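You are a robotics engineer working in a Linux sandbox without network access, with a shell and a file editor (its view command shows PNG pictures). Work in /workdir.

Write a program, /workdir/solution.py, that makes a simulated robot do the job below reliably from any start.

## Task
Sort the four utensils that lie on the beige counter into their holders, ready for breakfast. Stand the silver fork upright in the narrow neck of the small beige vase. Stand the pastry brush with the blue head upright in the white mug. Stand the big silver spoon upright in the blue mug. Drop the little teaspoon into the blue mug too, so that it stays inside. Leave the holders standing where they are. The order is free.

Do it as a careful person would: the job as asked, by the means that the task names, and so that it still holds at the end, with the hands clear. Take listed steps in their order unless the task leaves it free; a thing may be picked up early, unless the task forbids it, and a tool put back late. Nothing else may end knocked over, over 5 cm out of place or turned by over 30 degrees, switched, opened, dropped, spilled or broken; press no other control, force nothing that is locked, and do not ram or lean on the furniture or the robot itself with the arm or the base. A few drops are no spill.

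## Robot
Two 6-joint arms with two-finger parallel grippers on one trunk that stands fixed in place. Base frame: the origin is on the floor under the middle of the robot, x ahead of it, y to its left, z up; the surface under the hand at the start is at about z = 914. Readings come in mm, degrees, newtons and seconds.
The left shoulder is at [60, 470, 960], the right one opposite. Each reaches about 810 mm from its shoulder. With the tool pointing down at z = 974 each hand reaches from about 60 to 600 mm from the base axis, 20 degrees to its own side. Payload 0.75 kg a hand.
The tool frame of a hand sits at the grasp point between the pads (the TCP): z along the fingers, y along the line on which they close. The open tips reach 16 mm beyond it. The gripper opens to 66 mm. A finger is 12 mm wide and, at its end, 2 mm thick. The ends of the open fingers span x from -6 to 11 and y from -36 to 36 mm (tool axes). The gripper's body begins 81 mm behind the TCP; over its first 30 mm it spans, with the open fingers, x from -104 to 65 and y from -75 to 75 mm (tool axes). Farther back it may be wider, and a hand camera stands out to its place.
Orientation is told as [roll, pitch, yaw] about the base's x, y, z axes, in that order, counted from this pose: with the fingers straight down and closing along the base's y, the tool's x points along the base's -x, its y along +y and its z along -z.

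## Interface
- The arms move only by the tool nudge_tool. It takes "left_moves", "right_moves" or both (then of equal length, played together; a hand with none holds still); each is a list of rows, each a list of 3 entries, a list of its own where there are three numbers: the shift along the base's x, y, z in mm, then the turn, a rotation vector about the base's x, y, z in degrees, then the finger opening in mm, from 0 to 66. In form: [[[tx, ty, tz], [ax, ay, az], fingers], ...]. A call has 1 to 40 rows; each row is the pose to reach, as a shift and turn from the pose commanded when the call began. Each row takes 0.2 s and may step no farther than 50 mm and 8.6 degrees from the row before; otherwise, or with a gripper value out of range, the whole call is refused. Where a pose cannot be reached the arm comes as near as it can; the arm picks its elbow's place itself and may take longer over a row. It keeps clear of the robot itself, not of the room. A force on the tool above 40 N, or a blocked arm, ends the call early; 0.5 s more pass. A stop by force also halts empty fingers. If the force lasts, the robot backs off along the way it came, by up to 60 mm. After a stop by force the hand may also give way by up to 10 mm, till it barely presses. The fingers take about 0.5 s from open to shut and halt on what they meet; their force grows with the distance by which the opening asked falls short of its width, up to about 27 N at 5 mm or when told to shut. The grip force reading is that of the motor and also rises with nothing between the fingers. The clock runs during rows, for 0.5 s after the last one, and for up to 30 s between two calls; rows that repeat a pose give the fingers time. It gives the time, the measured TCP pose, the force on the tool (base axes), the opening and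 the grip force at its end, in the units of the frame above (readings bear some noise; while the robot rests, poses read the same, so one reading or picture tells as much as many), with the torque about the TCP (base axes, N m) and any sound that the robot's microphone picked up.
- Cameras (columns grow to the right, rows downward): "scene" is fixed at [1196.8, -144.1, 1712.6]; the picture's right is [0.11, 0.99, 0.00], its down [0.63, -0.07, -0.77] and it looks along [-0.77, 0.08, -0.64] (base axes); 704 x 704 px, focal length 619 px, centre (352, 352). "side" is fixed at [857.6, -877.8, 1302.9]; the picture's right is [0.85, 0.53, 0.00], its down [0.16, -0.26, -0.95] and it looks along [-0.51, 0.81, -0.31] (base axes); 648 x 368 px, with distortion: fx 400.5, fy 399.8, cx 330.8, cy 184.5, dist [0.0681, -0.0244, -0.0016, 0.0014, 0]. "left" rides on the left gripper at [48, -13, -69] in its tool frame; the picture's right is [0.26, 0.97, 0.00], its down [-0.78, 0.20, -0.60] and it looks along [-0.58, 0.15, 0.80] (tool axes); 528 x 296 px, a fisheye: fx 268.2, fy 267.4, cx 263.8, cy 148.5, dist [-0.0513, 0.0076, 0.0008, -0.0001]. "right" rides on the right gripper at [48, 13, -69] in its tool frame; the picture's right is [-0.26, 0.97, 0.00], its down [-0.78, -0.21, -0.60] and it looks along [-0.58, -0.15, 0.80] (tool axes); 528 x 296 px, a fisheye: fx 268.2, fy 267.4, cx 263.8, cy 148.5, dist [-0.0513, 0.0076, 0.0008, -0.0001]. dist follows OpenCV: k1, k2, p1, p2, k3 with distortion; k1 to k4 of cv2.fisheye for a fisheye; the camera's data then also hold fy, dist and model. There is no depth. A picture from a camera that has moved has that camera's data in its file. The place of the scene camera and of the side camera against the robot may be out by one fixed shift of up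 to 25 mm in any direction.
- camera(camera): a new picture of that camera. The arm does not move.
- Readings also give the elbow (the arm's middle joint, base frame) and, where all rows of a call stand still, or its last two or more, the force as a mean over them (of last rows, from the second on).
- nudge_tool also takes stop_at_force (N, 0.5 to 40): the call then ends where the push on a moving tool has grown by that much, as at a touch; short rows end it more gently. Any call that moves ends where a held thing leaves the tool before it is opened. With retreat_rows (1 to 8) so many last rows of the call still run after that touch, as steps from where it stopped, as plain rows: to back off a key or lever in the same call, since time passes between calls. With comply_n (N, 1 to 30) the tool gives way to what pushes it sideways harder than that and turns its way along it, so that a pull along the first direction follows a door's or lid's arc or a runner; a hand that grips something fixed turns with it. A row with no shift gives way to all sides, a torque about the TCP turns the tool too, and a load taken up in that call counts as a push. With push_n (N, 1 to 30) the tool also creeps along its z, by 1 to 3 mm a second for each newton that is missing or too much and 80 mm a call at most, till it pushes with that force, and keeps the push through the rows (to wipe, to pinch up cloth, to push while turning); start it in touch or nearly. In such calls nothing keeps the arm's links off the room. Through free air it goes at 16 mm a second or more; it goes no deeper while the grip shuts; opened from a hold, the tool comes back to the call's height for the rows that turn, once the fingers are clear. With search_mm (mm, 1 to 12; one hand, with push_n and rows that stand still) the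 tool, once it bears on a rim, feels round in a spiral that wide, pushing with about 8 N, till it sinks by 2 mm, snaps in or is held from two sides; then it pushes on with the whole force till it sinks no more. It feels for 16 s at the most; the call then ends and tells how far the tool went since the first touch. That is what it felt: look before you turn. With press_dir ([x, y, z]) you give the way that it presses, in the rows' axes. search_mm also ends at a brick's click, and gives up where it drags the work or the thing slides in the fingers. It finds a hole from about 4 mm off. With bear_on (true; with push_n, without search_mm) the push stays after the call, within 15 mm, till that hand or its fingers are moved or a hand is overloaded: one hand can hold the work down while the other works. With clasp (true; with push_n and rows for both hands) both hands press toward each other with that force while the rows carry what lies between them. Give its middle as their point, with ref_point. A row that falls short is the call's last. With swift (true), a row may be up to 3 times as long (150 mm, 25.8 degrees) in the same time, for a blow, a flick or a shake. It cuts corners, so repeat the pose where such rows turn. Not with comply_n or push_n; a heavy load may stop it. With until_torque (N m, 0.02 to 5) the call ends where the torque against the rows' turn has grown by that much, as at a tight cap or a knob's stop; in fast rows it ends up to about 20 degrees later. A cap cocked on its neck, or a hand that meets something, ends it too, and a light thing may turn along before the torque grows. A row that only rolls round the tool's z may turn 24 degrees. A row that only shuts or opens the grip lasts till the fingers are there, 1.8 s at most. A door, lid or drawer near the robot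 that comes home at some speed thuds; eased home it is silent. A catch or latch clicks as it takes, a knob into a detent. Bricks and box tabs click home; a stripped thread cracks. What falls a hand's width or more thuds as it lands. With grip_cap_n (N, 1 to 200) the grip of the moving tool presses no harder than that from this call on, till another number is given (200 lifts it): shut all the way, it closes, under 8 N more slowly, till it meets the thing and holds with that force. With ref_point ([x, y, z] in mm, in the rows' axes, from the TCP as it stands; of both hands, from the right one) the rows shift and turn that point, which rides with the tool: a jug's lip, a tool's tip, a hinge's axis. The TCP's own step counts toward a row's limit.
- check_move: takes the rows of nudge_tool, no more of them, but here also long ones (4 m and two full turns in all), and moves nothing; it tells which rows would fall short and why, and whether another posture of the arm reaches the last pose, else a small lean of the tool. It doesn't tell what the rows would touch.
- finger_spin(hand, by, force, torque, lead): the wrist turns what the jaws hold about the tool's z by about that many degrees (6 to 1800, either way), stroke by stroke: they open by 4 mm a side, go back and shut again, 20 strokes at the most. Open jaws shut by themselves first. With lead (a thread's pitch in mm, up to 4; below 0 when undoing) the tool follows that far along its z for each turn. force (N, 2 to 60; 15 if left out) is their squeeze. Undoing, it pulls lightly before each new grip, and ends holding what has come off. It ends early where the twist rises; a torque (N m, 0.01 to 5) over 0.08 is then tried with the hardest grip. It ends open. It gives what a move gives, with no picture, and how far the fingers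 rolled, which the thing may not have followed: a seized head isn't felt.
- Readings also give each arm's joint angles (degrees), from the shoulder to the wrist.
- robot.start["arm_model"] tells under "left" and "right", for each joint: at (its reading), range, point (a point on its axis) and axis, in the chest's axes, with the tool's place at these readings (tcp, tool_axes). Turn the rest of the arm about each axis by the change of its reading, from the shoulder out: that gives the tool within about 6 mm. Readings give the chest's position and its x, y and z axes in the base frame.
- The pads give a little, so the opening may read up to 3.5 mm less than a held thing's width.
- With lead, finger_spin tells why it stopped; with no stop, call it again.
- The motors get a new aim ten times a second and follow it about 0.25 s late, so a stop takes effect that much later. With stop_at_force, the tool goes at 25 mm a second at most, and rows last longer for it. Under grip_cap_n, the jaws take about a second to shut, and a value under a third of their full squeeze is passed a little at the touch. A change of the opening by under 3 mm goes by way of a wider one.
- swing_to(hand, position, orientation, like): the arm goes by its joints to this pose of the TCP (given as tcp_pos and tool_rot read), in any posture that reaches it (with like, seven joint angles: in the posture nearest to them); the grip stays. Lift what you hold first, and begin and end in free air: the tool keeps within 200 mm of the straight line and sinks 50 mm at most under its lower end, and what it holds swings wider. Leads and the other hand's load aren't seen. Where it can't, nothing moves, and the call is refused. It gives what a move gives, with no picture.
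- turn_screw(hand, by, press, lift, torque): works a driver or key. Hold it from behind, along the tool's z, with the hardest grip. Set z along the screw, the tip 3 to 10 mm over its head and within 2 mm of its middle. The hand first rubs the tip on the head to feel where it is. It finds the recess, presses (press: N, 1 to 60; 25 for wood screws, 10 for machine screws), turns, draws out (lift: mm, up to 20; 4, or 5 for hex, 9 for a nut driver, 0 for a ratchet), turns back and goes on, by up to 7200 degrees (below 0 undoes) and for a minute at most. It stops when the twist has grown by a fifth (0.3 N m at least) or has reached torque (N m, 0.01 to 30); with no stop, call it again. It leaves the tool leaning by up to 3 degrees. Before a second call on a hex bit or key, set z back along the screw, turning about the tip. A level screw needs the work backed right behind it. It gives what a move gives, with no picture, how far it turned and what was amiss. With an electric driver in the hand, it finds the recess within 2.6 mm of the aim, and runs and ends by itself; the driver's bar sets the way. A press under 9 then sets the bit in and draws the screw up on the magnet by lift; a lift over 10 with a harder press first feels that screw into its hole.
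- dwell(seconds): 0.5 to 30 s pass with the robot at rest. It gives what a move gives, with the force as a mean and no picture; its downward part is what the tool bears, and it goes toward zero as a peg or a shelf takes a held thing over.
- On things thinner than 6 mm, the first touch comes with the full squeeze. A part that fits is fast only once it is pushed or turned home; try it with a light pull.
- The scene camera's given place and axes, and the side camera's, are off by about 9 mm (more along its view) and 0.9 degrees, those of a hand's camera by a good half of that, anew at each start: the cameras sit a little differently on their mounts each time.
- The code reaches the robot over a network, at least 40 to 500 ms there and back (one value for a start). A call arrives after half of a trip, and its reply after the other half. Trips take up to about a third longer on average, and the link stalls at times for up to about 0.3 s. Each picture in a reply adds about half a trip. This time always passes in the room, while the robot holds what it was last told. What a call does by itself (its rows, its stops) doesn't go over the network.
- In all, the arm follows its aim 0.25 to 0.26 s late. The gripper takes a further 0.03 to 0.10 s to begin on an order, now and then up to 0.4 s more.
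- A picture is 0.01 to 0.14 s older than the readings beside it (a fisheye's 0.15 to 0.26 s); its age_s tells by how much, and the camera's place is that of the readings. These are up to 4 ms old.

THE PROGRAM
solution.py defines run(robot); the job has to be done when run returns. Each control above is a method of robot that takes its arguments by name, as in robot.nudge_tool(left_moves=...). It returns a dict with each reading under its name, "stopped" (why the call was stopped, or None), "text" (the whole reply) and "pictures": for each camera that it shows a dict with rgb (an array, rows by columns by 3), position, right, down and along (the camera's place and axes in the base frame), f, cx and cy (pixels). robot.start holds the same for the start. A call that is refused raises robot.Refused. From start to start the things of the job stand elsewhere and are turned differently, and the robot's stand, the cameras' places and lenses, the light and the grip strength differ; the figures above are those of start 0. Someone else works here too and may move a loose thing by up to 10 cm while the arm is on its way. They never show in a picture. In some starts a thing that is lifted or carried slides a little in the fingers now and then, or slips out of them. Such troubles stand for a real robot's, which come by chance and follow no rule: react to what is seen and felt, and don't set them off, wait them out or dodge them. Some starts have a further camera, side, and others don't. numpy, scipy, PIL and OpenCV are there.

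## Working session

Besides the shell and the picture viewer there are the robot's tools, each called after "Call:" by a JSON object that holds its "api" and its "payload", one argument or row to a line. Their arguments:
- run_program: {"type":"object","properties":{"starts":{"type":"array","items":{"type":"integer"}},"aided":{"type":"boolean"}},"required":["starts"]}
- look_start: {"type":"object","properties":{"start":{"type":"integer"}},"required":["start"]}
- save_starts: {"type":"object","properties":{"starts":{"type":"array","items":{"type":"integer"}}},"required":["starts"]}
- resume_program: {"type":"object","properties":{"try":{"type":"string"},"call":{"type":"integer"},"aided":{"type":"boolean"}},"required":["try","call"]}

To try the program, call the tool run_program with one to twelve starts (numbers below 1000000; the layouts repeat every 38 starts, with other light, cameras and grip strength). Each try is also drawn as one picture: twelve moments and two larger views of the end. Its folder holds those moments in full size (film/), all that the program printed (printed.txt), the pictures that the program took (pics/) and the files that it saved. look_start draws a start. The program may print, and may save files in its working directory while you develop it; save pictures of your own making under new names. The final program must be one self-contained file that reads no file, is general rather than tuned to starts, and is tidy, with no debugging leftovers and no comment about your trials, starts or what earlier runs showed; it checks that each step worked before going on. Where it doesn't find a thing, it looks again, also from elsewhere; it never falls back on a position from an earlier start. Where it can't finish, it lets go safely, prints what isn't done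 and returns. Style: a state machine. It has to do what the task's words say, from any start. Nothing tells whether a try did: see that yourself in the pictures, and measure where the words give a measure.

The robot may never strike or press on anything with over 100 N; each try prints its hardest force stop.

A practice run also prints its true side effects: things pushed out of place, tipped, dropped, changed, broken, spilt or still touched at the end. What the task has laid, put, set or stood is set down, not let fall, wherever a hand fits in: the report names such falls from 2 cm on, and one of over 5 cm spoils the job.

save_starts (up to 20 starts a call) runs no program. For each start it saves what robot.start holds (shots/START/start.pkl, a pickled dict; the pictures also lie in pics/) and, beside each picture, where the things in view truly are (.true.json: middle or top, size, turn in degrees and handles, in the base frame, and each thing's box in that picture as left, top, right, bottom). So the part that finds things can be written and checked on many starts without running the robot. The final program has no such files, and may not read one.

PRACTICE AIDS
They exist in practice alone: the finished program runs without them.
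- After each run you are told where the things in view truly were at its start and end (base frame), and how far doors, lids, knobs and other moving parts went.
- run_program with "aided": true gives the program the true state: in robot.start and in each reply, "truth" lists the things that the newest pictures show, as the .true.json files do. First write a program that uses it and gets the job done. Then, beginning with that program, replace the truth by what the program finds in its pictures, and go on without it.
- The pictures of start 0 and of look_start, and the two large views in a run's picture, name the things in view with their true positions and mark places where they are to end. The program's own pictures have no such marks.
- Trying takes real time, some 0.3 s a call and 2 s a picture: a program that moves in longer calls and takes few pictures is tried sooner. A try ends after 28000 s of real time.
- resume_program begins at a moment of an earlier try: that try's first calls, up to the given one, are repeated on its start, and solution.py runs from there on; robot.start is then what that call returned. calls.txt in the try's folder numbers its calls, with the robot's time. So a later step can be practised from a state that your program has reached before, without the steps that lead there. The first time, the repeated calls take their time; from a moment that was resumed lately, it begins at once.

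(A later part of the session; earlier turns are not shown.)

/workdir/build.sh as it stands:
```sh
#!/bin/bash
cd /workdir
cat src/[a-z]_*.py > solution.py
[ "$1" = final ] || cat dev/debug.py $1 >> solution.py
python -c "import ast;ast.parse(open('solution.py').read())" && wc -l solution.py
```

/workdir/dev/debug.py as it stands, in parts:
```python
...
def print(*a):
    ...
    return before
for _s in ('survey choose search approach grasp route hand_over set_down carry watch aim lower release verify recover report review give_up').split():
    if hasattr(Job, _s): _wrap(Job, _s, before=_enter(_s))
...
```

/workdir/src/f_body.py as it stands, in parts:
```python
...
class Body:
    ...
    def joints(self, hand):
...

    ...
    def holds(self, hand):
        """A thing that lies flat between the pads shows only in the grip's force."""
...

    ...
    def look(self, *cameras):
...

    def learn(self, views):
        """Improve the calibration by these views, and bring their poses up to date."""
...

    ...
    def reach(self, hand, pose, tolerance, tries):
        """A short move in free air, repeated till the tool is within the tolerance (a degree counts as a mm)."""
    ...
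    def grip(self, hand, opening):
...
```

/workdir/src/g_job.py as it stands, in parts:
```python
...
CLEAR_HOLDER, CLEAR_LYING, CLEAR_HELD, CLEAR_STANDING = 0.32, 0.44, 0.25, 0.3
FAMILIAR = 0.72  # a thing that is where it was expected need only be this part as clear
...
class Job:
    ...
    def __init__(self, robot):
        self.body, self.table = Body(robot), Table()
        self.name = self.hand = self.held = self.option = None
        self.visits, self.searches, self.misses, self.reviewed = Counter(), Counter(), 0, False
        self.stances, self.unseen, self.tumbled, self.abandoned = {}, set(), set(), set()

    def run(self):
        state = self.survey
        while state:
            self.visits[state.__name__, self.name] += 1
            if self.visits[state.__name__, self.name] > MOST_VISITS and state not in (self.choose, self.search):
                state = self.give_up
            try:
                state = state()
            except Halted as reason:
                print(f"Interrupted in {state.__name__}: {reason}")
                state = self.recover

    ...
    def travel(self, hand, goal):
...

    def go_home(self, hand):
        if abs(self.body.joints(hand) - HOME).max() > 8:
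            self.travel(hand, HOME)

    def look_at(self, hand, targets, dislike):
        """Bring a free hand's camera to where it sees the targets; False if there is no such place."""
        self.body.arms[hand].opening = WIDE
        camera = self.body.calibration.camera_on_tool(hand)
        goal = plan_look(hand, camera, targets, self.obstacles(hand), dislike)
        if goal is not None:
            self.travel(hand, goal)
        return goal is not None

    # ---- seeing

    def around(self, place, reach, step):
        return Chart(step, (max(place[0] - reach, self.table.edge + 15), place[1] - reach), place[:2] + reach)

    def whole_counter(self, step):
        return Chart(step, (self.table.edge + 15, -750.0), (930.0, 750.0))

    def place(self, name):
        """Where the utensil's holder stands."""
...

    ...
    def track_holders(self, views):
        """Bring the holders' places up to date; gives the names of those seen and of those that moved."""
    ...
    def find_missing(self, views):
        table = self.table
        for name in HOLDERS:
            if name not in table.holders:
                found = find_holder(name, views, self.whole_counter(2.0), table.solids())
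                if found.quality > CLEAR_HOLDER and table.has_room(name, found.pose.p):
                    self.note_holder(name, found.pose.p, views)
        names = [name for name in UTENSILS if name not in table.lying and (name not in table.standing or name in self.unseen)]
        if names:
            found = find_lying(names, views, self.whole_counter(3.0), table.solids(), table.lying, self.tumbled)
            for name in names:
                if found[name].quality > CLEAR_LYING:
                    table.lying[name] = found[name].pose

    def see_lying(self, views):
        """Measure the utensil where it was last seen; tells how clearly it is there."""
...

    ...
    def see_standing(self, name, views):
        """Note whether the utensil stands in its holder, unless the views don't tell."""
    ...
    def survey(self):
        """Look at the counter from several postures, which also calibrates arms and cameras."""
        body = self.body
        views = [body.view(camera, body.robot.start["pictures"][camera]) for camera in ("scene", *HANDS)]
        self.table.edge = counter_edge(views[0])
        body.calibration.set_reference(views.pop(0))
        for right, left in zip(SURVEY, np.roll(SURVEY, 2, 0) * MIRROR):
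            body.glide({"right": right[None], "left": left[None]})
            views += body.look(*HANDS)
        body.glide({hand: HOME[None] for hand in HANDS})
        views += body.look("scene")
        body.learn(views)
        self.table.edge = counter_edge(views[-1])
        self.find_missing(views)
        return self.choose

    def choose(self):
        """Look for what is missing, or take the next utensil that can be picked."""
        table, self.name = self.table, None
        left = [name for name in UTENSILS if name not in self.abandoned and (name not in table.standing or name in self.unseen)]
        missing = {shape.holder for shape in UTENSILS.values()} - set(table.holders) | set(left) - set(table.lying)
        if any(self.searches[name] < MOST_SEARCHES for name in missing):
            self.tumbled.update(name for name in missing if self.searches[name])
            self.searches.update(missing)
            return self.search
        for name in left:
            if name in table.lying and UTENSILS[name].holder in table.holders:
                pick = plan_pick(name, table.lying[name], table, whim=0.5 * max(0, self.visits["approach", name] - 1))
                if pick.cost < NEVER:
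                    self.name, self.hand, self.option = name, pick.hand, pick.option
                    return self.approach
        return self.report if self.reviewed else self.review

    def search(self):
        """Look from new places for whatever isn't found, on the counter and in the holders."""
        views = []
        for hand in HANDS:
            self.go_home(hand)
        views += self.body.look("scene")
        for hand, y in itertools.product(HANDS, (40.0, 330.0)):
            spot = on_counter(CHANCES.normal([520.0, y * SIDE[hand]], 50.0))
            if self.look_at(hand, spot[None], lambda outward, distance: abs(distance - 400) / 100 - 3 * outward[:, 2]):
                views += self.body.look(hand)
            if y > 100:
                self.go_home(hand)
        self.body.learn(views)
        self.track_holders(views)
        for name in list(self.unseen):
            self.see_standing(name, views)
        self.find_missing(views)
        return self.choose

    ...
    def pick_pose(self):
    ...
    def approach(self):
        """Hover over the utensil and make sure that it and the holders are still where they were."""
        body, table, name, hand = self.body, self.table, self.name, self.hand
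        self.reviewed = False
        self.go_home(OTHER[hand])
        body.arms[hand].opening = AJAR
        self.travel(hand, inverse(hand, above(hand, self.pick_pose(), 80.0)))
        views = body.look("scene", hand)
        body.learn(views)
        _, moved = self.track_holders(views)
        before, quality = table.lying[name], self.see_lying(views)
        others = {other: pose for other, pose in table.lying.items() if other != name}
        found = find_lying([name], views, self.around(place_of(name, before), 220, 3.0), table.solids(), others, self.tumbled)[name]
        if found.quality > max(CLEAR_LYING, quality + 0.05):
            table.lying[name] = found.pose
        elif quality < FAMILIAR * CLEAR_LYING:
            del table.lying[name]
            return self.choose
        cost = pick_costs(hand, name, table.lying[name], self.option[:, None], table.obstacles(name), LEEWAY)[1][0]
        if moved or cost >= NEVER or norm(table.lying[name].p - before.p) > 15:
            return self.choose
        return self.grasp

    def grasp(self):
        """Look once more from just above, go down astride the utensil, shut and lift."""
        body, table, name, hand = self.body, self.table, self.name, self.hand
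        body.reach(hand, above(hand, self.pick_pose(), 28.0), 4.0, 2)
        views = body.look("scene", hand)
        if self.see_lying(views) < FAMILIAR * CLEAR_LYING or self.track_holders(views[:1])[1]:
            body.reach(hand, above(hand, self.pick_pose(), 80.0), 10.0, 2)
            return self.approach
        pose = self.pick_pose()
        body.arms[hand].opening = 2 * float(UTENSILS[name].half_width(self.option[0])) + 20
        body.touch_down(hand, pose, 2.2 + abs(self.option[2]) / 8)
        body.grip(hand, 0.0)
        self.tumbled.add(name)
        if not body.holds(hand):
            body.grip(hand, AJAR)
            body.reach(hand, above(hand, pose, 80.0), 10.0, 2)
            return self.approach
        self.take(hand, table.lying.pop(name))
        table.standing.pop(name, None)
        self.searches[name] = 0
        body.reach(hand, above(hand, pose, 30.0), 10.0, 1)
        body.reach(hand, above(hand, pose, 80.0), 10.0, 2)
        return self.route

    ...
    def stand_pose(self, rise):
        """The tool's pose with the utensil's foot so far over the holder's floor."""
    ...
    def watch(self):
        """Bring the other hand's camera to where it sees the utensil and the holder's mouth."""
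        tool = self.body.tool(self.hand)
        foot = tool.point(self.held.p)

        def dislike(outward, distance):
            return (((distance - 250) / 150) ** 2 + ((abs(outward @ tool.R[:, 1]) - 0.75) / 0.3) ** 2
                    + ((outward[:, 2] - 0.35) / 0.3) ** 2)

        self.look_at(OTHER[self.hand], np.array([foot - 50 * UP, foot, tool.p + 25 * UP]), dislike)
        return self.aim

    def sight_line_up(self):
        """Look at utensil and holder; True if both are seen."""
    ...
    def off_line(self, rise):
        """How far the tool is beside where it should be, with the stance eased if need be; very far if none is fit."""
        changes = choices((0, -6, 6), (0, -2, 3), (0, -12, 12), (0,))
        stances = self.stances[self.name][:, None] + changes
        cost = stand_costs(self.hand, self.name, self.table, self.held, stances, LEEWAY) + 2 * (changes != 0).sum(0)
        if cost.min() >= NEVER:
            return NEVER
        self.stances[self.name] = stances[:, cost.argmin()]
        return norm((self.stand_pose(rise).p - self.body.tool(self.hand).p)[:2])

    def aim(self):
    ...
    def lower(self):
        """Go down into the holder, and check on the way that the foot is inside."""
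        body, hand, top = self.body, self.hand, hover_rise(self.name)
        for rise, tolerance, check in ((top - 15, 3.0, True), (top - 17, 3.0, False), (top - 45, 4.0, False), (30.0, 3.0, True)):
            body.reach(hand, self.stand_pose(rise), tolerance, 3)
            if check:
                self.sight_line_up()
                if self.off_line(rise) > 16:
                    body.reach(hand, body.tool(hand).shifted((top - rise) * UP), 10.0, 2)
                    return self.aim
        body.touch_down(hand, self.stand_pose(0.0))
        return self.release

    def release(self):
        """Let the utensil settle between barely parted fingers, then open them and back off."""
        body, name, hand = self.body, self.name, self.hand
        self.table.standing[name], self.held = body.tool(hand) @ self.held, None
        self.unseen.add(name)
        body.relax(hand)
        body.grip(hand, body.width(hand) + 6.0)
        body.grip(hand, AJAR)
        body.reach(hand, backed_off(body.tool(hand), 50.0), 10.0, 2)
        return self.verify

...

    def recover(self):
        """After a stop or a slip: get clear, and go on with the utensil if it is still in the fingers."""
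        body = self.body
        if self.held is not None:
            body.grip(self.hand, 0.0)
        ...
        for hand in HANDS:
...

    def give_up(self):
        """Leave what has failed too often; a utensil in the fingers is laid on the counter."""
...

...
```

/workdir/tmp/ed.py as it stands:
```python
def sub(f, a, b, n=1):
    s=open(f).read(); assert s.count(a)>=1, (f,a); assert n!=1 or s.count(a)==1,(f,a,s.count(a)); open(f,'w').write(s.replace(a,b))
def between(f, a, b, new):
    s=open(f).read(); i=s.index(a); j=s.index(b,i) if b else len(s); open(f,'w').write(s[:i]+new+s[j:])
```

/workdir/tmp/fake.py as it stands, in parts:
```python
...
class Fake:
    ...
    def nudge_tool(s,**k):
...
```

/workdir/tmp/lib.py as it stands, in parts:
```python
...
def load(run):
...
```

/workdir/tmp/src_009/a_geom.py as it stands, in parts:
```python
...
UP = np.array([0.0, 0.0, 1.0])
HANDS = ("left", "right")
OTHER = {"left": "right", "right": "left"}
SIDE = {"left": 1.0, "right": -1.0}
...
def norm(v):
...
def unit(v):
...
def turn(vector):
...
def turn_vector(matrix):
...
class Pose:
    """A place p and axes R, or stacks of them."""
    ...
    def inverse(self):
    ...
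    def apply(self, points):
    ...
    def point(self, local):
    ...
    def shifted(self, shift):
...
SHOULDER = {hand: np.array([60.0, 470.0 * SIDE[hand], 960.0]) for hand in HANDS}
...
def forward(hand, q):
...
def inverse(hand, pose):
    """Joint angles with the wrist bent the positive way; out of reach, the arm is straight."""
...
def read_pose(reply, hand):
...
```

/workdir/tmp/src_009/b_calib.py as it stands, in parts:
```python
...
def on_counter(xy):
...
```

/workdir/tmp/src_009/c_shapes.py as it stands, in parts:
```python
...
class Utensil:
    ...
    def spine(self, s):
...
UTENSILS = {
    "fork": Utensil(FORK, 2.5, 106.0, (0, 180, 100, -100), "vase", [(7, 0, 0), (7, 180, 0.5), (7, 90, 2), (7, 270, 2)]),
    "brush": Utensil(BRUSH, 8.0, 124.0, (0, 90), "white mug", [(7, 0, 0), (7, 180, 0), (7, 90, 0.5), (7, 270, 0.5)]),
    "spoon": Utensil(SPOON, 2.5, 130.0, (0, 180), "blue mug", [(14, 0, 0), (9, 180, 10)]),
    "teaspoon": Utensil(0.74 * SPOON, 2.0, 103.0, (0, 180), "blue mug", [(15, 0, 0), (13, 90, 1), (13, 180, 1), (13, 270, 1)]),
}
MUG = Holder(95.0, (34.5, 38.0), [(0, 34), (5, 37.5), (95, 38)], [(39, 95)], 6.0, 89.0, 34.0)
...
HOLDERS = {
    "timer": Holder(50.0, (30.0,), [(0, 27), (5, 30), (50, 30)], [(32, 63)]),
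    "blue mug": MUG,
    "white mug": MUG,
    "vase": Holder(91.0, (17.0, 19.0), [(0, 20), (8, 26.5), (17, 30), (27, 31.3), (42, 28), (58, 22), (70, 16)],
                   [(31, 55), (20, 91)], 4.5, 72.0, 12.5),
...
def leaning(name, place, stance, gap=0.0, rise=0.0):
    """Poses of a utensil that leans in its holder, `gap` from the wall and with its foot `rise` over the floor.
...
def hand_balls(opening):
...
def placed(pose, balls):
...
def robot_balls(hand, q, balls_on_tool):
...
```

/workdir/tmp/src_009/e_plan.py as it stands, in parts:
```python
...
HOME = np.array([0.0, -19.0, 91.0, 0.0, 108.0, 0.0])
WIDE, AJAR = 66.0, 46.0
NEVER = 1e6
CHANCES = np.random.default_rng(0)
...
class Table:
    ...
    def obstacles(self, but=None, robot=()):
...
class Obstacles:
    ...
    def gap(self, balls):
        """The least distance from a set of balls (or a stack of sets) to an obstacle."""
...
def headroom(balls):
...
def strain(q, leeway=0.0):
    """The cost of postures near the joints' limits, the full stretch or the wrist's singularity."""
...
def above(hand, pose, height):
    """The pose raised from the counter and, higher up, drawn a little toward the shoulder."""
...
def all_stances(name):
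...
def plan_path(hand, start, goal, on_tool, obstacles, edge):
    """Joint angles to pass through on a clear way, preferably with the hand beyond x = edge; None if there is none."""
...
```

```bash
cd /workdir && PYTHONPATH=tmp python - <<'E'
from ed import *
f='src/g_job.py'
sub(f,"""        self.stances, self.unseen, self.tumbled, self.abandoned = {}, set(), set(), set()
""","""        self.stances = {name: all_stances(name)[:, 0] for name in UTENSILS}
        self.unseen, self.tumbled, self.abandoned = set(), set(), set()
""")
sub(f,"state not in (self.choose, self.search):","state not in (self.choose, self.inspect, self.search):")
sub(f,"""        return goal is not None

    # ---- seeing
""","""        return goal is not None

    def look_from_side(self, hand, targets, across):
        \"\"\"Bring a free hand's camera to where it sees the targets from a little above, and at a slant to a direction.\"\"\"
        self.look_at(hand, targets, lambda outward, distance: ((distance - 250) / 150) ** 2
                     + ((abs(outward @ across) - 0.75) / 0.3) ** 2 + ((outward[:, 2] - 0.35) / 0.3) ** 2)

    # ---- seeing
""")
sub(f,"""                if found[name].quality > CLEAR_LYING:
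""","""                if found[name].quality > CLEAR_LYING and found[name].seen > 0.7:
""")
sub(f,"""            return self.search
        for name in left:""","""            return self.inspect if self.unseen else self.search
        for name in left:""")
between(f,"    def search(self):","        views = []\n        for hand in HANDS:",'''    def inspect(self):
        """Look from the side at each utensil that should stand in its holder but wasn't seen there."""
        for name, hand in itertools.product(sorted(self.unseen), HANDS):
            if name in self.unseen:
                shape, pose = UTENSILS[name], self.table.standing[name]
                self.go_home(OTHER[hand])
                self.look_from_side(hand, pose.apply(shape.spine(shape.length * np.array([0.75, 1.0]))), pose.R[:, 2])
                views = self.body.look("scene", hand)
                self.track_holders(views)
                self.see_standing(name, views)
        return self.search if self.unseen else self.choose

    def search(self):
        """Look over the counter from new places for whatever isn't found."""
''')
sub(f,"""        for name in list(self.unseen):
            self.see_standing(name, views)
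        self.find_missing(views)
""","""        self.find_missing(views)
""")
sub(f,"""        views = body.look("scene", hand)
        if self.see_lying(views) < FAMILIAR * CLEAR_LYING or self.track_holders(views[:1])[1]:
            body.reach(hand, above(hand, self.pick_pose(), 80.0), 10.0, 2)
            return self.approach
        pose = self.pick_pose()
""","""        views, planned = body.look("scene", hand), self.pick_pose()
        there, pose = self.see_lying(views) > FAMILIAR * CLEAR_LYING, self.pick_pose()
        if not there or norm(pose.p - planned.p) > 15 or self.track_holders(views[:1])[1]:
            body.reach(hand, above(hand, planned, 80.0), 10.0, 2)
            return self.approach
""")
sub(f,"""        table.standing.pop(name, None)
""","""        table.standing.pop(name, None)
        self.unseen.discard(name)
""")
between(f,"        foot = tool.point(self.held.p)\n\n        def dislike","        return self.aim\n\n    def sight_line_up","""        foot = tool.point(self.held.p)
        self.look_from_side(OTHER[self.hand], np.array([foot - 50 * UP, foot, tool.p + 25 * UP]), tool.R[:, 1])
""")
sub(f,'''        """How far the tool is beside where it should be, with the stance eased if need be; very far if none is fit."""''',
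'''        """How far the tool is beside or turned from where it should be, with the stance eased if need be."""''')
sub(f,"""        return norm((self.stand_pose(rise).p - self.body.tool(self.hand).p)[:2])
""","""        wanted, tool = self.stand_pose(rise), self.body.tool(self.hand)
        return max(norm((wanted.p - tool.p)[:2]), 1.5 * norm(turn_vector(wanted.R @ tool.R.T)))
""")
sub(f,"""            if check:
                self.sight_line_up()
                if self.off_line(rise) > 16:
                    body.reach(hand, body.tool(hand).shifted((top - rise) * UP), 10.0, 2)
                    return self.aim
""","""            if check and (not self.sight_line_up() and rise > 30 or self.off_line(rise) > 16):
                body.reach(hand, body.tool(hand).shifted((top - rise) * UP), 10.0, 2)
                return self.aim
""")
sub(f,"""        self.table.standing[name], self.held = body.tool(hand) @ self.held, None
""","""        self.table.standing[name], self.held = leaning(name, self.place(name), self.stances[name]), None
""")
between(f,"    def recover(self):","    def give_up",'''    def foot_over_holder(self):
        """How high the held utensil's foot is over its holder's rim; infinite if it is beside the holder."""
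        holder = HOLDERS[UTENSILS[self.name].holder]
        foot = self.body.tool(self.hand).point(self.held.p) - self.place(self.name)
        return foot[2] - holder.height if norm(foot[:2]) < holder.radius else np.inf

    def recover(self):
        """After a stop or a slip: get clear, and go on with the utensil if it is still in the fingers."""
        body = self.body
        if self.held is not None:
            body.grip(self.hand, 0.0)
            height = self.foot_over_holder()
            if not body.holds(self.hand):
                if height < 80:
                    return self.release
                self.held = None
            elif height < 15:
                body.reach(self.hand, body.tool(self.hand).shifted((20 - height) * UP), 10.0, 2)
        for hand in HANDS:
            if self.held is None or hand != self.hand:
                body.grip(hand, AJAR)
            tool = body.tool(hand)
            if headroom(placed(tool, hand_balls(AJAR))) < 60:
                body.reach(hand, above(hand, tool, 60.0), 15.0, 1)
        if self.held is not None:
            return self.route
        return self.choose if self.table.holders else self.survey

''')
sub('dev/debug.py','survey choose search','survey choose inspect search')
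E
./build.sh; cat tmp/fake.py | head -70
cat > tmp/t35.py <<'E'
# how low do the carry glides fly
import sys,re; sys.path.insert(0,'/workdir/tmp')
from lib import *
res={}
for run in sorted(glob.glob('/workdir/runs/009_*')):
    if run.endswith('79'): continue
    L=load(os.path.basename(run)); last=L[0][3]; cmd={h:read_pose(last,h) for h in HANDS}; prev=None; st=None
    for n,name,k,r in L:
        if name=='state': prev=st and st['state'] if st is None or st['state']!='route' else prev; st=k
        if name=='nudge_tool':
            h=st['hand']
            if st['state'] in('carry','hand_over','approach') and h and h+'_moves' in k and len(k[h+'_moves'])>8:
                a=read_pose(last,h); P=Pose([a.p+m[0] for m in k[h+'_moves']],[turn(m[1])@a.R for m in k[h+'_moves']])
                balls=hand_balls(20)
                if st['held']: balls=np.concatenate([balls,placed(Pose(*st['held']),UTENSILS[st['name']].balls)])
                H=headroom(placed(P,balls)); 
                if st['state']=='approach': d=norm((P.p-P.p[-1])[:,:2]); ok=H[-1]<100
                else: d=norm((P.p-a.p)[:,:2]); ok=H[0]<100
                if ok: res.setdefault(st['state'],[]).append([H[d>x].min() if (d>x).any() else 300 for x in (0,40,80,150)])
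            last=r
for s,v in res.items(): print(s,len(v)); print(np.percentile(v,[0,10,30,50,80],axis=0).round())
E
python tmp/t35.py
```

```text
1955 solution.py
# dry run without physics: kinematic robot, true geometry in place of sight
import sys; sys.path.insert(0,'/workdir/tmp')
DRY=1
exec(open('/workdir/solution.py').read())
from lib import true_table, shot_truth
import lib
class Fake:
    class Refused(Exception): pass
    def __init__(s,i):
        s.start=pickle.load(open(f'/workdir/shots/{i}/start.pkl','rb')); s.cmd={h:read_pose(s.start,h) for h in HANDS}; s.w={h:66 for h in HANDS}; s.t=0; s.T=true_table(shot_truth(i)); s.q={}
    def nudge_tool(s,**k):
        for h in HANDS:
            if h+'_moves' in k:
                R=k[h+'_moves']; assert 0<len(R)<=40; P=[s.cmd[h]]+[s.cmd[h].adjusted(np.r_[r[0],r[1]]) for r in R]
                for a,b in zip(P,P[1:]): assert norm(a.p-b.p)<=50 and norm(turn_vector(a.R@b.R.T))<=8.6,(norm(a.p-b.p),norm(turn_vector(a.R@b.R.T)))
                s.cmd[h]=P[-1]; s.w[h]=max(R[-1][2],5)
        s.t+=.5+.2*len(R); r={'time':s.t,'stopped':None}
        for h in HANDS:
            qc=inverse(h,s.cmd[h]); fr=abs(lag(h,qc,np.ones(6))-lag(h,qc,0.)); mid=qc+lag(h,qc,0.); s.q[h]=np.clip(s.q.get(h,mid),mid-fr,mid+fr); P=forward(h,s.q[h]); r[h+'_tcp_pos']=P.p; r[h+'_tool_rot']=Rotation.from_matrix(P.R@TOOL_DOWN).as_euler('xyz',degrees=True); r[h+'_grip_width']=s.w[h]; r[h+'_contact_force']=0; r[h+'_grip_force']=20
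        return r
def dry(i):
    F=Fake(i); G=globals()
    Body.look=lambda s,*c:[View('scene',F.start['pictures']['scene']) for _ in c]; Body.learn=lambda s,v:None; Calibration.set_reference=lambda s,v:None
    def fm(job,v): job.table.holders=F.T.holders; job.table.handles=F.T.handles; job.table.lying={n:Pose(p.p,p.R) for n,p in F.T.lying.items()}
    Job.find_missing=fm; Job.track_holders=lambda j,v:(set(j.table.holders),set())
    G['find_lying']=lambda names,*a:{n:Sighting(Pose(F.T.lying[n].p,F.T.lying[n].R),.7,2) for n in names}
    G['fit_lying']=lambda n,*a:Sighting(Pose(F.T.lying[n].p,F.T.lying[n].R),.7,2)
    G['fit_held']=lambda n,v,t,h,p,s:Sighting(h,.7,2)
    last={}
    rel=Job.release
    def release(j): last[j.name]=j.body.tool(j.hand)@j.held; return rel(j)
    Job.release=release
    G['fit_standing']=lambda n,*a:Sighting(last[n],.7,2,a[-1][:3])
    try: _run(Proxy(F))
    finally: Job.release=rel
for i in sys.argv[1:]: print('=====',i); dry(int(i))
approach 55
[[ 22.  22.  22.  22.]
 [ 53.  53.  53.  57.]
 [ 66.  75.  89. 132.]
 [ 77. 105. 138. 179.]
 [ 84. 130. 195. 300.]]
hand_over 6
[[ 58.  59.  62.  73.]
 [ 62.  66.  67.  73.]
 [ 68.  78.  88.  88.]
 [ 72.  86. 106. 110.]
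 [ 73. 109. 114. 127.]]
carry 41
[[ 16.  20.  39.  49.]
 [ 47.  52.  54.  92.]
 [ 61.  73. 104. 124.]
 [ 65.  90. 112. 144.]
 [ 74. 118. 139. 300.]]
```

```bash
cd /workdir && ./build.sh && python tmp/fake.py 0 1 2 3 4 5 > tmp/o4.txt; grep -c "vias [1-9]" tmp/o4.txt; grep REPORT tmp/o4.txt | cut -c1-60
PYTHONPATH=tmp python - <<'E'
from ed import *
f='src/e_plan.py'
between(f,"def plan_path(","    lengths = 25",'''def plan_path(hand, start, goal, on_tool, obstacles, edge):
    """Joint angles to pass through on a clear way; None if there is none.

    It prefers the hand to be beyond x = edge, and higher than the holders, since those may be moved unseen.
    """
    ends = np.array([start, goal])
    tools = forward(hand, ends)
    inward = unit((SHOULDER[hand] - tools.p) * [1, 1, 0])
    nodes = [ends] + [inverse(hand, tools.shifted(up * UP + back * inward))
                      for up in (0, 50, 110, 180) for back in (0, 60, 150) if up or back]
    scatter = CHANCES.normal([0, -15, 0, 0, 0, 0], [12, 15, 20, 20, 20, 20], (40, 6))
    nodes = np.concatenate(nodes + [start + CHANCES.uniform(0, 1, (40, 1)) * (goal - start) + scatter])
    nodes = nodes[(strain(nodes) < NEVER) | (np.arange(len(nodes)) < 2)]

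    def gaps_and_heights(q):
        balls = robot_balls(hand, q, on_tool)
        return np.minimum(obstacles.gap(balls), headroom(balls)), headroom(balls[:, :len(on_tool)])

    def trouble(a, b):
        q = np.linspace(a, b, 8 + int(abs(b - a) @ [0.5, 0.5, 0.4, 0.15, 0.2, 0.1]))
        places, (gaps, heights) = forward(hand, q).p, gaps_and_heights(q)
        allowed = (end_gaps - 2 + 0.3 * cdist(places, tools.p)).min(1)
        if (gaps < np.minimum(allowed - 12, 10)).any():
            return NEVER
        wanted_heights = np.minimum((end_heights + 0.5 * cdist(places, tools.p)).min(1), MUG.height + 15)
        shortfalls = [25 * (np.minimum(allowed, 45) - gaps), 4 * (wanted_heights - heights), 2 * (edge - places[:, 0])]
        return np.maximum(shortfalls, 0).max(1).sum()

    (end_gaps, end_heights), tried = gaps_and_heights(ends), set()
''')
E
./build.sh && python tmp/fake.py 0 1 2 3 4 5 > tmp/o1.txt; grep -c "vias [1-9]" tmp/o1.txt;  grep -E "REPORT|Interr|Trace|Not done" tmp/o1.txt | cut -c1-100
```

```text
1955 solution.py
60
[113] t=304 real=21 cpu=22 REPORT None left None
[114] t=295 real=38 cpu=38 REPORT None left None
[219] t=502 real=157 cpu=154 REPORT None left None
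[115] t=301 real=171 cpu=168 REPORT None left None
[118] t=319 real=191 cpu=187 REPORT None left None
[107] t=278 real=210 cpu=205 REPORT None left None
1960 solution.py
75
[115] t=309 real=21 cpu=22 REPORT None left None
[115] t=300 real=39 cpu=39 REPORT None left None
[233] t=558 real=157 cpu=151 REPORT None left None
[119] t=313 real=175 cpu=167 REPORT None left None
[119] t=309 real=199 cpu=191 REPORT None left None
[106] t=277 real=220 cpu=211 REPORT None left None
```

```bash
cd /workdir && sed -n 84,96p runs/009_start79/calls.txt | cut -c1-150; python - <<'E'
import sys; sys.path.insert(0,'/workdir/tmp')
from lib import *
L=load('009_start79')
calls=[(n,k) for n,name,k,r in L if name=='nudge_tool' and 87<=n<=94]
for n,name,k,r in L:
    if name=='nudge_tool' and 84<=n<=94: print(n,len(k['right_moves']),np.round(k['right_moves'][-1][0],1),k['right_moves'][-1][2],r['right_tcp_pos'],r['right_contact_force'])
open('/workdir/solution.py','w').write('''CALLS=%r
def run(robot):
    for n,k in CALLS:
        r=robot.nudge_tool(**k); p=robot.camera(camera="left")
        print(n,r["right_tcp_pos"],r["right_grip_width"],[(t["centre"],t["tilt"],t["foot_top_z"]) for t in p["truth"] if "brush" in t["name"]])
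'''%[(n,json.loads(json.dumps(k))) for n,k in calls])
E
```

```text
84 224.8 s nudge_tool
85 225.1 s camera
86 225.6 s camera
87 229.3 s nudge_tool
88 230.6 s nudge_tool
89 232.0 s nudge_tool
90 233.4 s nudge_tool
91 234.8 s nudge_tool
92 236.6 s nudge_tool
93 238.3 s nudge_tool
94 240.9 s nudge_tool
95 241.2 s camera
96 241.6 s camera
84 7 [  4.2   5.  -56.9] 0.0 [410.3, 1.1, 1067.4] [4.5, 2.2, 6.0]
87 6 [-6.  -2.4  4.9] 0.0 [407.7, 0.7, 1048.0] [22.6, 13.9, -0.6]
88 3 [-0.4 -0.2  1.7] 0.0 [407.1, 0.4, 1049.9] [15.8, 8.9, -3.0]
89 3 [  5.5   2.7 -24.2] 0.0 [408.0, 1.3, 1046.2] [-11.6, -8.3, -0.4]
90 3 [  1.8   1.5 -10.2] 0.0 [409.8, 2.4, 1038.5] [2.4, 0.1, 4.7]
91 3 [-0.8 -0.7 12.4] 0.0 [410.8, 2.7, 1038.5] [7.9, 4.9, 1.2]
92 4 [0. 0. 0.] 27.4 [410.8, 2.7, 1038.6] [3.3, 1.8, 0.0]
93 4 [-0.  0.  0.] 46.0 [410.8, 2.7, 1038.7] [3.2, 1.0, -1.3]
94 9 [ 13.  -49.7  25.1] 46.0 [426.5, -43.1, 1057.3] [19.1, 12.4, -0.6]
```

Call:
{"api": "resume_program", "payload": {
  "try": "009_start79",
  "call": 86,
  "aided": true
}}

```text
start 79: the program ran to its end; ended at 240 s after 16 calls; force stops 0; side effects: none; picture: runs/010_start79/film.png
truly, at the start (base frame, mm): spoon middle [583.0, 214.0, 923.0], turned 101.0 degrees; mug middle [407.0, 141.0, 961.0], turned 122.0 degrees; fork middle [430.0, -285.0, 925.0], turned -179.0 degrees; small vase middle [580.0, 58.0, 959.0], turned -95.0 degrees; pastry brush middle [513.0, -177.0, 920.0], turned -156.0 degrees; mug middle [438.0, -20.0, 961.0], turned -18.0 degrees; teaspoon middle [337.0, 328.0, 921.0], turned -28.0 degrees
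truly, at the end (base frame, mm): spoon middle [583.0, 214.0, 923.0], turned 101.0 degrees; mug middle [407.0, 141.0, 961.0], turned 122.0 degrees; fork middle [571.0, 42.0, 1008.0], turned -124.0 degrees; small vase middle [580.0, 58.0, 959.0], turned -95.0 degrees; pastry brush middle [410.0, 17.0, 1023.0], turned 108.0 degrees; mug middle [438.0, -20.0, 961.0], turned -18.0 degrees; teaspoon middle [337.0, 328.0, 921.0], turned -28.0 degrees; utensil drawer middle [486.0, -38.0, 751.0], slid to 0.0 (shut 0.0, open 380.0); dial middle [730.0, 177.0, 962.0], turned to 0.0 degrees (shut 0.0, open 355.0); kitchen timer middle [730.0, 177.0, 931.0], turned -90.0 degrees
truly, parts that move: dial turns from 0 (shut) to 355 (open) degrees: 0 at the start, 0 to 0 on the way, 0 at the end; utensil drawer slides from 0 (shut) to 380 (open) mm: 0 at the start, 0 to 0 on the way, 0 at the end; cutlery drawer slides from 0 (shut) to 380 (open) mm: 0 at the start, 0 to 0 on the way, 0 at the end; towel drawer slides from 0 (shut) to 380 (open) mm: 0 at the start, 0 to 0 on the way, 0 at the end
87 [407.5, 1.2, 1048.2] 21.0 [([410.0, 12.0, 1034.0], 83, [931.0, 1137.0])]
88 [407.6, 0.6, 1051.5] 21.0 [([410.0, 11.0, 1037.0], 82, [934.0, 1140.0])]
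89 [407.9, 1.1, 1048.2] 21.0 [([410.0, 12.0, 1033.0], 82, [930.0, 1137.0])]
90 [409.3, 2.8, 1038.6] 21.0 [([411.0, 13.0, 1024.0], 82, [921.0, 1127.0])]
91 [409.8, 2.8, 1038.5] 21.0 [([412.0, 13.0, 1024.0], 82, [921.0, 1127.0])]
92 [411.1, 3.3, 1038.2] 27.3 [([410.0, 17.0, 1023.0], 79, [921.0, 1125.0])]
93 [411.0, 3.2, 1038.2] 46.1 [([410.0, 17.0, 1023.0], 79, [921.0, 1125.0])]
94 [426.9, -43.5, 1057.0] 46.1 [([410.0, 17.0, 1023.0], 79, [921.0, 1125.0])]
```

```bash
cd /workdir && ./build.sh; tmp/show.sh 009_start79 420 442 | cut -c1-190; tmp/show.sh 009_start79 236 270 | grep -v "blue mug" | cut -c1-190
```

```text
1960 solution.py
 [420] found blue mug q=0.16 seen=1.6 at [463.8 143.6]
 [420] unseen {'blue mug'}
 [420] held q=0.58 seen=1.9 foot moved [ 2.8 -0.3 -1.7] tcp-in-utensil [100.1 -5.3 18. ] w=6.3 | vs truth dc [ 4.6 4.2 -0.2] z [1071.9 1208.5]/[1071, 1210] tilt 108 yaw 6.0 (73,-179)
 [420] held q=0.41 seen=2.0 foot moved [ 3.6 1.2 -10.6] tcp-in-utensil [99.2 7.5 -5.7] w=6.3 | vs truth dc [ 4.6 5.8 -0.4] z [1072.1 1206.6]/[1071, 1210] tilt 108 yaw 6.0 (77,178)
[420] t=1304 SET_DOWN teaspoon left [190. 15. 0. 0.]
 [421] glide r vias 0 to [ 0. -19. 91. 0. 108. 0.] err [ 0.1 -0.9 -0.7]
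 [422] glide l vias 1 to [ -3. 33. 52. -9. 97. -78.] err [-0.3 0.9 1.8]
 [423] reach l [575.4 408.4 947.6] err [ 0.7 -0.2 -0.2] 0.0 F [2.3, 0.2, 6.2] w 6.2
 [425] reach l [574.8 408.5 933.6] err [ 0.6 -0.2 -3.2] 0.1 F [-16.7, 1.3, 1.3] w 6.2
 [427] grip l 46 -> 45.4/0.1 F [11, -0.3, 3.6] z 931.2
 [428] reach l [ 562.4 409.9 1013.6] err [-0.9 -1.1 -4.4] 0.7 F [9.6, -1.3, -2.8] w 46.1
[428] t=1360 CHOOSE teaspoon left [190. 15. 0. 0.]
 plan teaspoon Pick(cost=(4.940741242516015), hand='left', option=array([103., 10., -7., 0.]))
[428] t=1360 APPROACH teaspoon left [103. 10. -7. 0.]
 [429] glide l vias 0 to [ -2. 26. 64. -11. 86. -78.] err [ 0.7 -1.1 -1.7]
 calib ties 40
 [431] found blue mug q=0.23 seen=0.9 at [464.2 144. ]
 [431] unseen {'blue mug'}
 [431] lying q=0.74 | vs truth dc [-1.1 2.5 0.1] z [915.1 927.1]/[911, 932] tilt 13 yaw -105.0 (0,77)
 [431] found teaspoon q=0.74 seen=1.2 at [573. 379.7 77. ] up 1 | vs truth dc [-1. 2.7 0.1] z [915.1 927.1]/[911, 932] tilt 13 yaw -105.0 (0,77)
[431] t=1366 GRASP teaspoon left [103. 10. -7. 0.]
 [432] reach l [579.3 414.4 959.6] err [-0. 0.9 0.8] 0.3 F [0.1, 0.4, 5.3] w 46.1
 [434] lying q=0.65 | vs truth dc [-0.7 4. 0.1] z [915.1 927.1]/[911, 932] tilt 13 yaw -105.0 (0,77)
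 [434] found blue mug q=0.23 seen=0.9 at [464.5 143.7]
 [434] unseen {'blue mug'}
 [436] reach l [580.1 415.9 945.6] err [ 1.1 -1.2 1.2] 0.1 F [0.1, -0.4, -7.9] w 26.4
 [438] reach l [579.5 415.9 931.6] err [ 0.9 -0.4 0.4] 0.4 F [0.3, 0.8, 12.9] w 26.2
 [439] STOPPED stopped in row 1 (left hand): the force on the tool passed its limit at 40 N (the readings are from after the stop); the commanded pose is now the measured one
Interrupted in grasp: stopped in row 1 (left hand): the force on the tool passed its limit at 40 N (the readings are from after the stop); the commanded pose is now the measured one
[439] t=1385 RECOVER teaspoon left [190. 15. 0. 0.]
 [440] grip l 46 -> 44.9/0.0 F [11.3, 0, 3.7] z 933.6
 [441] reach l [575.4 415.8 993.6] err [-1.7 -1.1 -6. ] 0.8 F [1.9, -0.6, -8.8] w 46.2
 [442] grip r 46 -> 46.0/0.0 F [-0.1, -0.5, 0.5] z 1156.0
[442] t=1392 CHOOSE teaspoon left [190. 15. 0. 0.]
 plan teaspoon Pick(cost=(5.346416724709036), hand='left', option=array([103., 20., -7., 0.]))
[442] t=1392 APPROACH teaspoon left [103. 20. -7. 0.]
 [236] held q=0.64 seen=2.0 foot moved [ 1.9 1. -1.1] tcp-in-utensil [108.1 6.3 13.9] w=1.8 | vs truth dc [ 5.8 4. -0.3] z [1068. 1205.3]/[1066, 1207] tilt 103 yaw -14.0 (75,145)
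[236] t=648 SET_DOWN teaspoon left [120. 15. 0. 0.]
 [237] glide r vias 0 to [ 0. -19. 91. 0. 108. 0.] err [-1.2 -0.9 0.6]
 [238] glide l vias 1 to [ 3. 14. 82. 7. 71. 146.] err [-0.8 0.3 0.4]
 [239] reach l [544.7 520.9 949.5] err [-0.1 0.2 -1.1] 0.4 F [2, -0.3, 6.6] w 1.8
 [241] reach l [544.2 520.9 935.5] err [ 1. 0.1 -1.2] 0.5 F [1.2, 1, 6.6] w 1.8
 [243] grip l 46 -> 46.0/0.0 F [1.9, 0, 0] z 934.0
 [244] reach l [ 531.8 519.6 1015.5] err [ 0.8 -0.2 -2.6] 0.4 F [2.1, 1.8, -8.3] w 46.0
[244] t=694 CHOOSE teaspoon left [120. 15. 0. 0.]
 plan teaspoon Pick(cost=(4.570082356837224), hand='left', option=array([103., 10., 0., 0.]))
[244] t=694 APPROACH teaspoon left [103. 10. 0. 0.]
 [245] glide l vias 0 to [ 4. 17. 76. 4. 77. 153.] err [ 0.4 -1.6 2.3]
 calib ties 24
 [247] lying q=0.45 | vs truth dc [-6.3 7. 0.1] z [915.1 927.1]/[910, 933] tilt 18 yaw 20.0 (0,-155)
 [247] found teaspoon q=0.37 seen=1.4 at [537.1 508.8 13.6] up -1 | vs truth dc [-50.9 -11.5 -2.2] z [915. 924.6]/[910, 933] tilt 18 yaw 20.0 (-8,14)
[247] t=698 CHOOSE teaspoon left [120. 15. 0. 0.]
 plan teaspoon Pick(cost=(4.965575185629242), hand='left', option=array([103., 10., 0., 0.]))
[247] t=698 APPROACH teaspoon left [103. 10. 0. 0.]
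 [248] glide l vias 0 to [ 3. 17. 77. 4. 77. 158.] err [ 0.2 -1.3 -0.2]
 calib ties 25
 [250] lying q=0.72 | vs truth dc [-4.2 1. 0.1] z [915.1 927.1]/[910, 933] tilt 18 yaw 20.0 (0,-163)
 [250] found teaspoon q=0.35 seen=0.1 at [ 756.9 338.5 -108. ] up 1 | vs truth dc [ 169.9 -181.5 0.1] z [915.1 927.1]/[910, 933] tilt 18 yaw 20.0 (0,-108)
[250] t=705 CHOOSE teaspoon left [120. 15. 0. 0.]
 plan teaspoon Pick(cost=(4.960686986019832), hand='left', option=array([ 97., 30., 0., 180.]))
[250] t=705 APPROACH teaspoon left [ 97. 30. 0. 180.]
 [252] glide l vias 0 to [ 1. 6. 97. 10. 49. -21.] err [-0.7 -0.1 -2.7]
 calib ties 25
 [254] lying q=0.58 | vs truth dc [-12.9 -1.4 0.1] z [915.1 927.1]/[910, 933] tilt 18 yaw 20.0 (0,-160)
 [254] found teaspoon q=0.63 seen=1.1 at [ 581.1 521.5 -160.1] up -1 | vs truth dc [-5. 1.8 -2.2] z [915. 924.6]/[910, 933] tilt 18 yaw 20.0 (-8,-160)
[254] t=719 CHOOSE teaspoon left [120. 15. 0. 0.]
 plan teaspoon Pick(cost=(5.250561242320449), hand='left', option=array([103., 30., 0., 180.]))
[254] t=719 APPROACH teaspoon left [103. 30. 0. 180.]
 [255] glide l vias 0 to [ 0. 5. 99. 13. 49. -26.] err [1.1 0.4 0. ]
 calib ties 25
 [257] lying q=0.63 | vs truth dc [-6. 1.9 -2.2] z [915. 924.6]/[910, 933] tilt 18 yaw 20.0 (-8,-160)
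 [257] found teaspoon q=0.63 seen=1.1 at [ 580. 521.4 -160.1] up -1 | vs truth dc [-6.1 1.7 -2.2] z [915. 924.6]/[910, 933] tilt 18 yaw 20.0 (-8,-160)
[257] t=726 GRASP teaspoon left [103. 30. 0. 180.]
 [258] reach l [541.2 507.5 961.3] err [0.3 0.6 3.4] 0.4 F [1.5, -0.9, 6.8] w 46.0
 [260] lying q=0.67 | vs truth dc [-6.7 2.1 -2.2] z [915. 924.6]/[910, 933] tilt 18 yaw 20.0 (-8,-161)
 [261] reach l [540.9 508.2 947.2] err [ 0.4 -0.4 -0.9] 0.1 F [-0.2, -1.6, 5.5] w 27.1
 [263] reach l [540.3 508.2 933.3] err [ 0.9 -0.4 -0.7] 0.4 F [-12.1, -0.2, 8] w 26.6
 [264] grip l 0 -> 7.2/21.3 F [-13.1, 0, 3.2] z 932.6
 [265] STOPPED stopped in row 7 (left hand): the held thing left the tool; the commanded pose is now the measured one
Interrupted in grasp: stopped in row 7 (left hand): the held thing left the tool; the commanded pose is now the measured one
[265] t=742 RECOVER teaspoon left [120. 15. 0. 0.]
 [266] grip l 0 -> 0.0/16.5 F [2.7, 0.4, 1.1] z 961.9
 [267] grip l 46 -> 45.4/0.1 F [3.1, -0.4, 2] z 961.8
 [268] reach l [ 533.3 506.5 1021.8] err [-0.1 -0.1 -3.5] 0.7 F [2.2, 0.4, -8.1] w 45.4
 [269] grip r 46 -> 45.8/0.1 F [-1.3, 0, -1.5] z 1158.4
[269] t=750 CHOOSE teaspoon left [120. 15. 0. 0.]
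[269] t=750 SEARCH None left None
 [270] glide l vias 0 to [ 0. -19. 91. 0. 108. 0.] err [ 0.6 -0.5 -2.2]
```

```bash
cd /workdir && (timeout 550 python tmp/fuzz.py 0 30 2 2>&1 | grep -E "^[0-9]+ [0-9]+ |Error|Trace|File" > tmp/o2.txt & timeout 550 python tmp/fuzz.py 1 30 2 2>&1 | grep -E "^[0-9]+ [0-9]+ |Error|Trace|File" > tmp/o3.txt; wait); cat tmp/o2.txt tmp/o3.txt | tr -d "'" | cut -c1-200
```

```text
0 17 {stop: 0.02, slip: 0.02, blind: 0.0, refuse: 0.0} calls 126 in 4 held False abandoned set() home [True, True] 27s
2 16 {stop: 0.0, slip: 0.0, blind: 0.0, refuse: 0.0} calls 113 in 4 held False abandoned set() home [True, True] 16s
4 14 {stop: 0.1, slip: 0.06, blind: 0.15, refuse: 0.03} calls 172 in 2 held False abandoned set() home [True, True] 25s
6 8 {stop: 0.02, slip: 0.02, blind: 0.15, refuse: 0.03} calls 147 in 4 held False abandoned set() home [True, True] 22s
8 14 {stop: 0.0, slip: 0.0, blind: 0.5, refuse: 0.0} calls 554 in 3 held False abandoned {brush} home [True, True] 211s
10 15 {stop: 0.1, slip: 0.0, blind: 0.0, refuse: 0.03} calls 217 in 4 held False abandoned set() home [True, True] 46s
12 12 {stop: 0.0, slip: 0.06, blind: 0.5, refuse: 0.0} calls 202 in 4 held False abandoned set() home [True, False] 41s
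14 3 {stop: 0.1, slip: 0.02, blind: 0.15, refuse: 0.0} calls 294 in 4 held False abandoned set() home [True, False] 42s
16 10 {stop: 0.02, slip: 0.06, blind: 0.15, refuse: 0.03} calls 175 in 4 held False abandoned set() home [True, False] 31s
1 9 {stop: 0.02, slip: 0.06, blind: 0.5, refuse: 0.0} calls 508 in 4 held False abandoned set() home [True, False] 100s
3 16 {stop: 0.0, slip: 0.0, blind: 0.0, refuse: 0.0} calls 111 in 4 held False abandoned set() home [True, True] 13s
5 13 {stop: 0.1, slip: 0.0, blind: 0.5, refuse: 0.0} calls 94 in 0 held False abandoned set() home [True, True] 6s
7 18 {stop: 0.02, slip: 0.06, blind: 0.5, refuse: 0.0} calls 225 in 3 held False abandoned set() home [True, False] 49s
9 8 {stop: 0.1, slip: 0.06, blind: 0.0, refuse: 0.0} calls 307 in 4 held False abandoned set() home [True, True] 60s
11 2 {stop: 0.0, slip: 0.06, blind: 0.15, refuse: 0.0} calls 196 in 3 held False abandoned set() home [False, True] 53s
13 17 {stop: 0.1, slip: 0.06, blind: 0.5, refuse: 0.0} calls 239 in 3 held False abandoned set() home [True, False] 35s
15 18 {stop: 0.1, slip: 0.06, blind: 0.5, refuse: 0.0} calls 200 in 1 held False abandoned set() home [True, False] 33s
17 14 {stop: 0.1, slip: 0.0, blind: 0.0, refuse: 0.0} calls 362 in 4 held False abandoned set() home [True, True] 38s
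19 11 {stop: 0.02, slip: 0.02, blind: 0.5, refuse: 0.0} calls 431 in 2 held False abandoned set() home [False, True] 134s
21 6 {stop: 0.1, slip: 0.02, blind: 0.15, refuse: 0.0} calls 262 in 4 held False abandoned set() home [True, True] 25s
```

```bash
cd /workdir && PYTHONPATH=tmp python - <<'E'
from ed import *
f='src/g_job.py'
sub(f,'''    def go_home(self, hand):
        if abs(self.body.joints(hand) - HOME).max() > 8:
            self.travel(hand, HOME)
''','''    def go_home(self, *hands):
        for hand in hands:
            if abs(self.body.joints(hand) - HOME).max() > 8:
                self.travel(hand, HOME)
''')
sub(f,'''        for name, hand in itertools.product(sorted(self.unseen), HANDS):
''','''        self.go_home(*HANDS)
        for name, hand in itertools.product(sorted(self.unseen), HANDS):
''')
sub(f,'''                self.go_home(OTHER[hand])
                self.look_from_side(hand, pose''','''                self.look_from_side(hand, pose''')
sub(f,'''                self.see_standing(name, views)
        return self.search if''','''                self.see_standing(name, views)
                self.go_home(hand)
        return self.search if''')
between(f,"        views = []\n        for hand in HANDS:","        self.body.learn(views)\n        self.track_holders(views)\n        self.find_missing",'''        self.go_home(*HANDS)
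        views = self.body.look("scene")
        for hand in HANDS:
            for y in (40.0, 330.0):
                spot = on_counter(CHANCES.normal([520.0, y * SIDE[hand]], 50.0))
                if self.look_at(hand, spot[None], lambda outward, distance: abs(distance - 400) / 100 - 3 * outward[:, 2]):
                    views += self.body.look(hand)
            self.go_home(hand)
''')
sub(f,'''        for hand in HANDS:
            self.go_home(hand)
        views = self.body.look("scene", *HANDS)
''','''        self.go_home(*HANDS)
        views = self.body.look("scene", *HANDS)
''')
E
./build.sh; timeout 200 python tmp/fuzz.py 12 17 2 2>&1 | grep -E "^[0-9]+ [0-9]+ |Error|Trace|File"; python tmp/t32.py search 009_start78 009_start122; rm -rf tmp/src_011; cp -r src tmp/src_011
```

```text
1959 solution.py
12 12 {'stop': 0.0, 'slip': 0.06, 'blind': 0.5, 'refuse': 0.0} calls 300 in 4 held False abandoned set() home [True, True] 89s
009_start78 search 212 false fo 0.40/0.5 [ 396. -670.   -2.] sp 0.42/0.3 [ 401. -696. -162.] | true 
009_start122 search 118 false  | true te 0.67/1.6 sp 0.55/2.7
```

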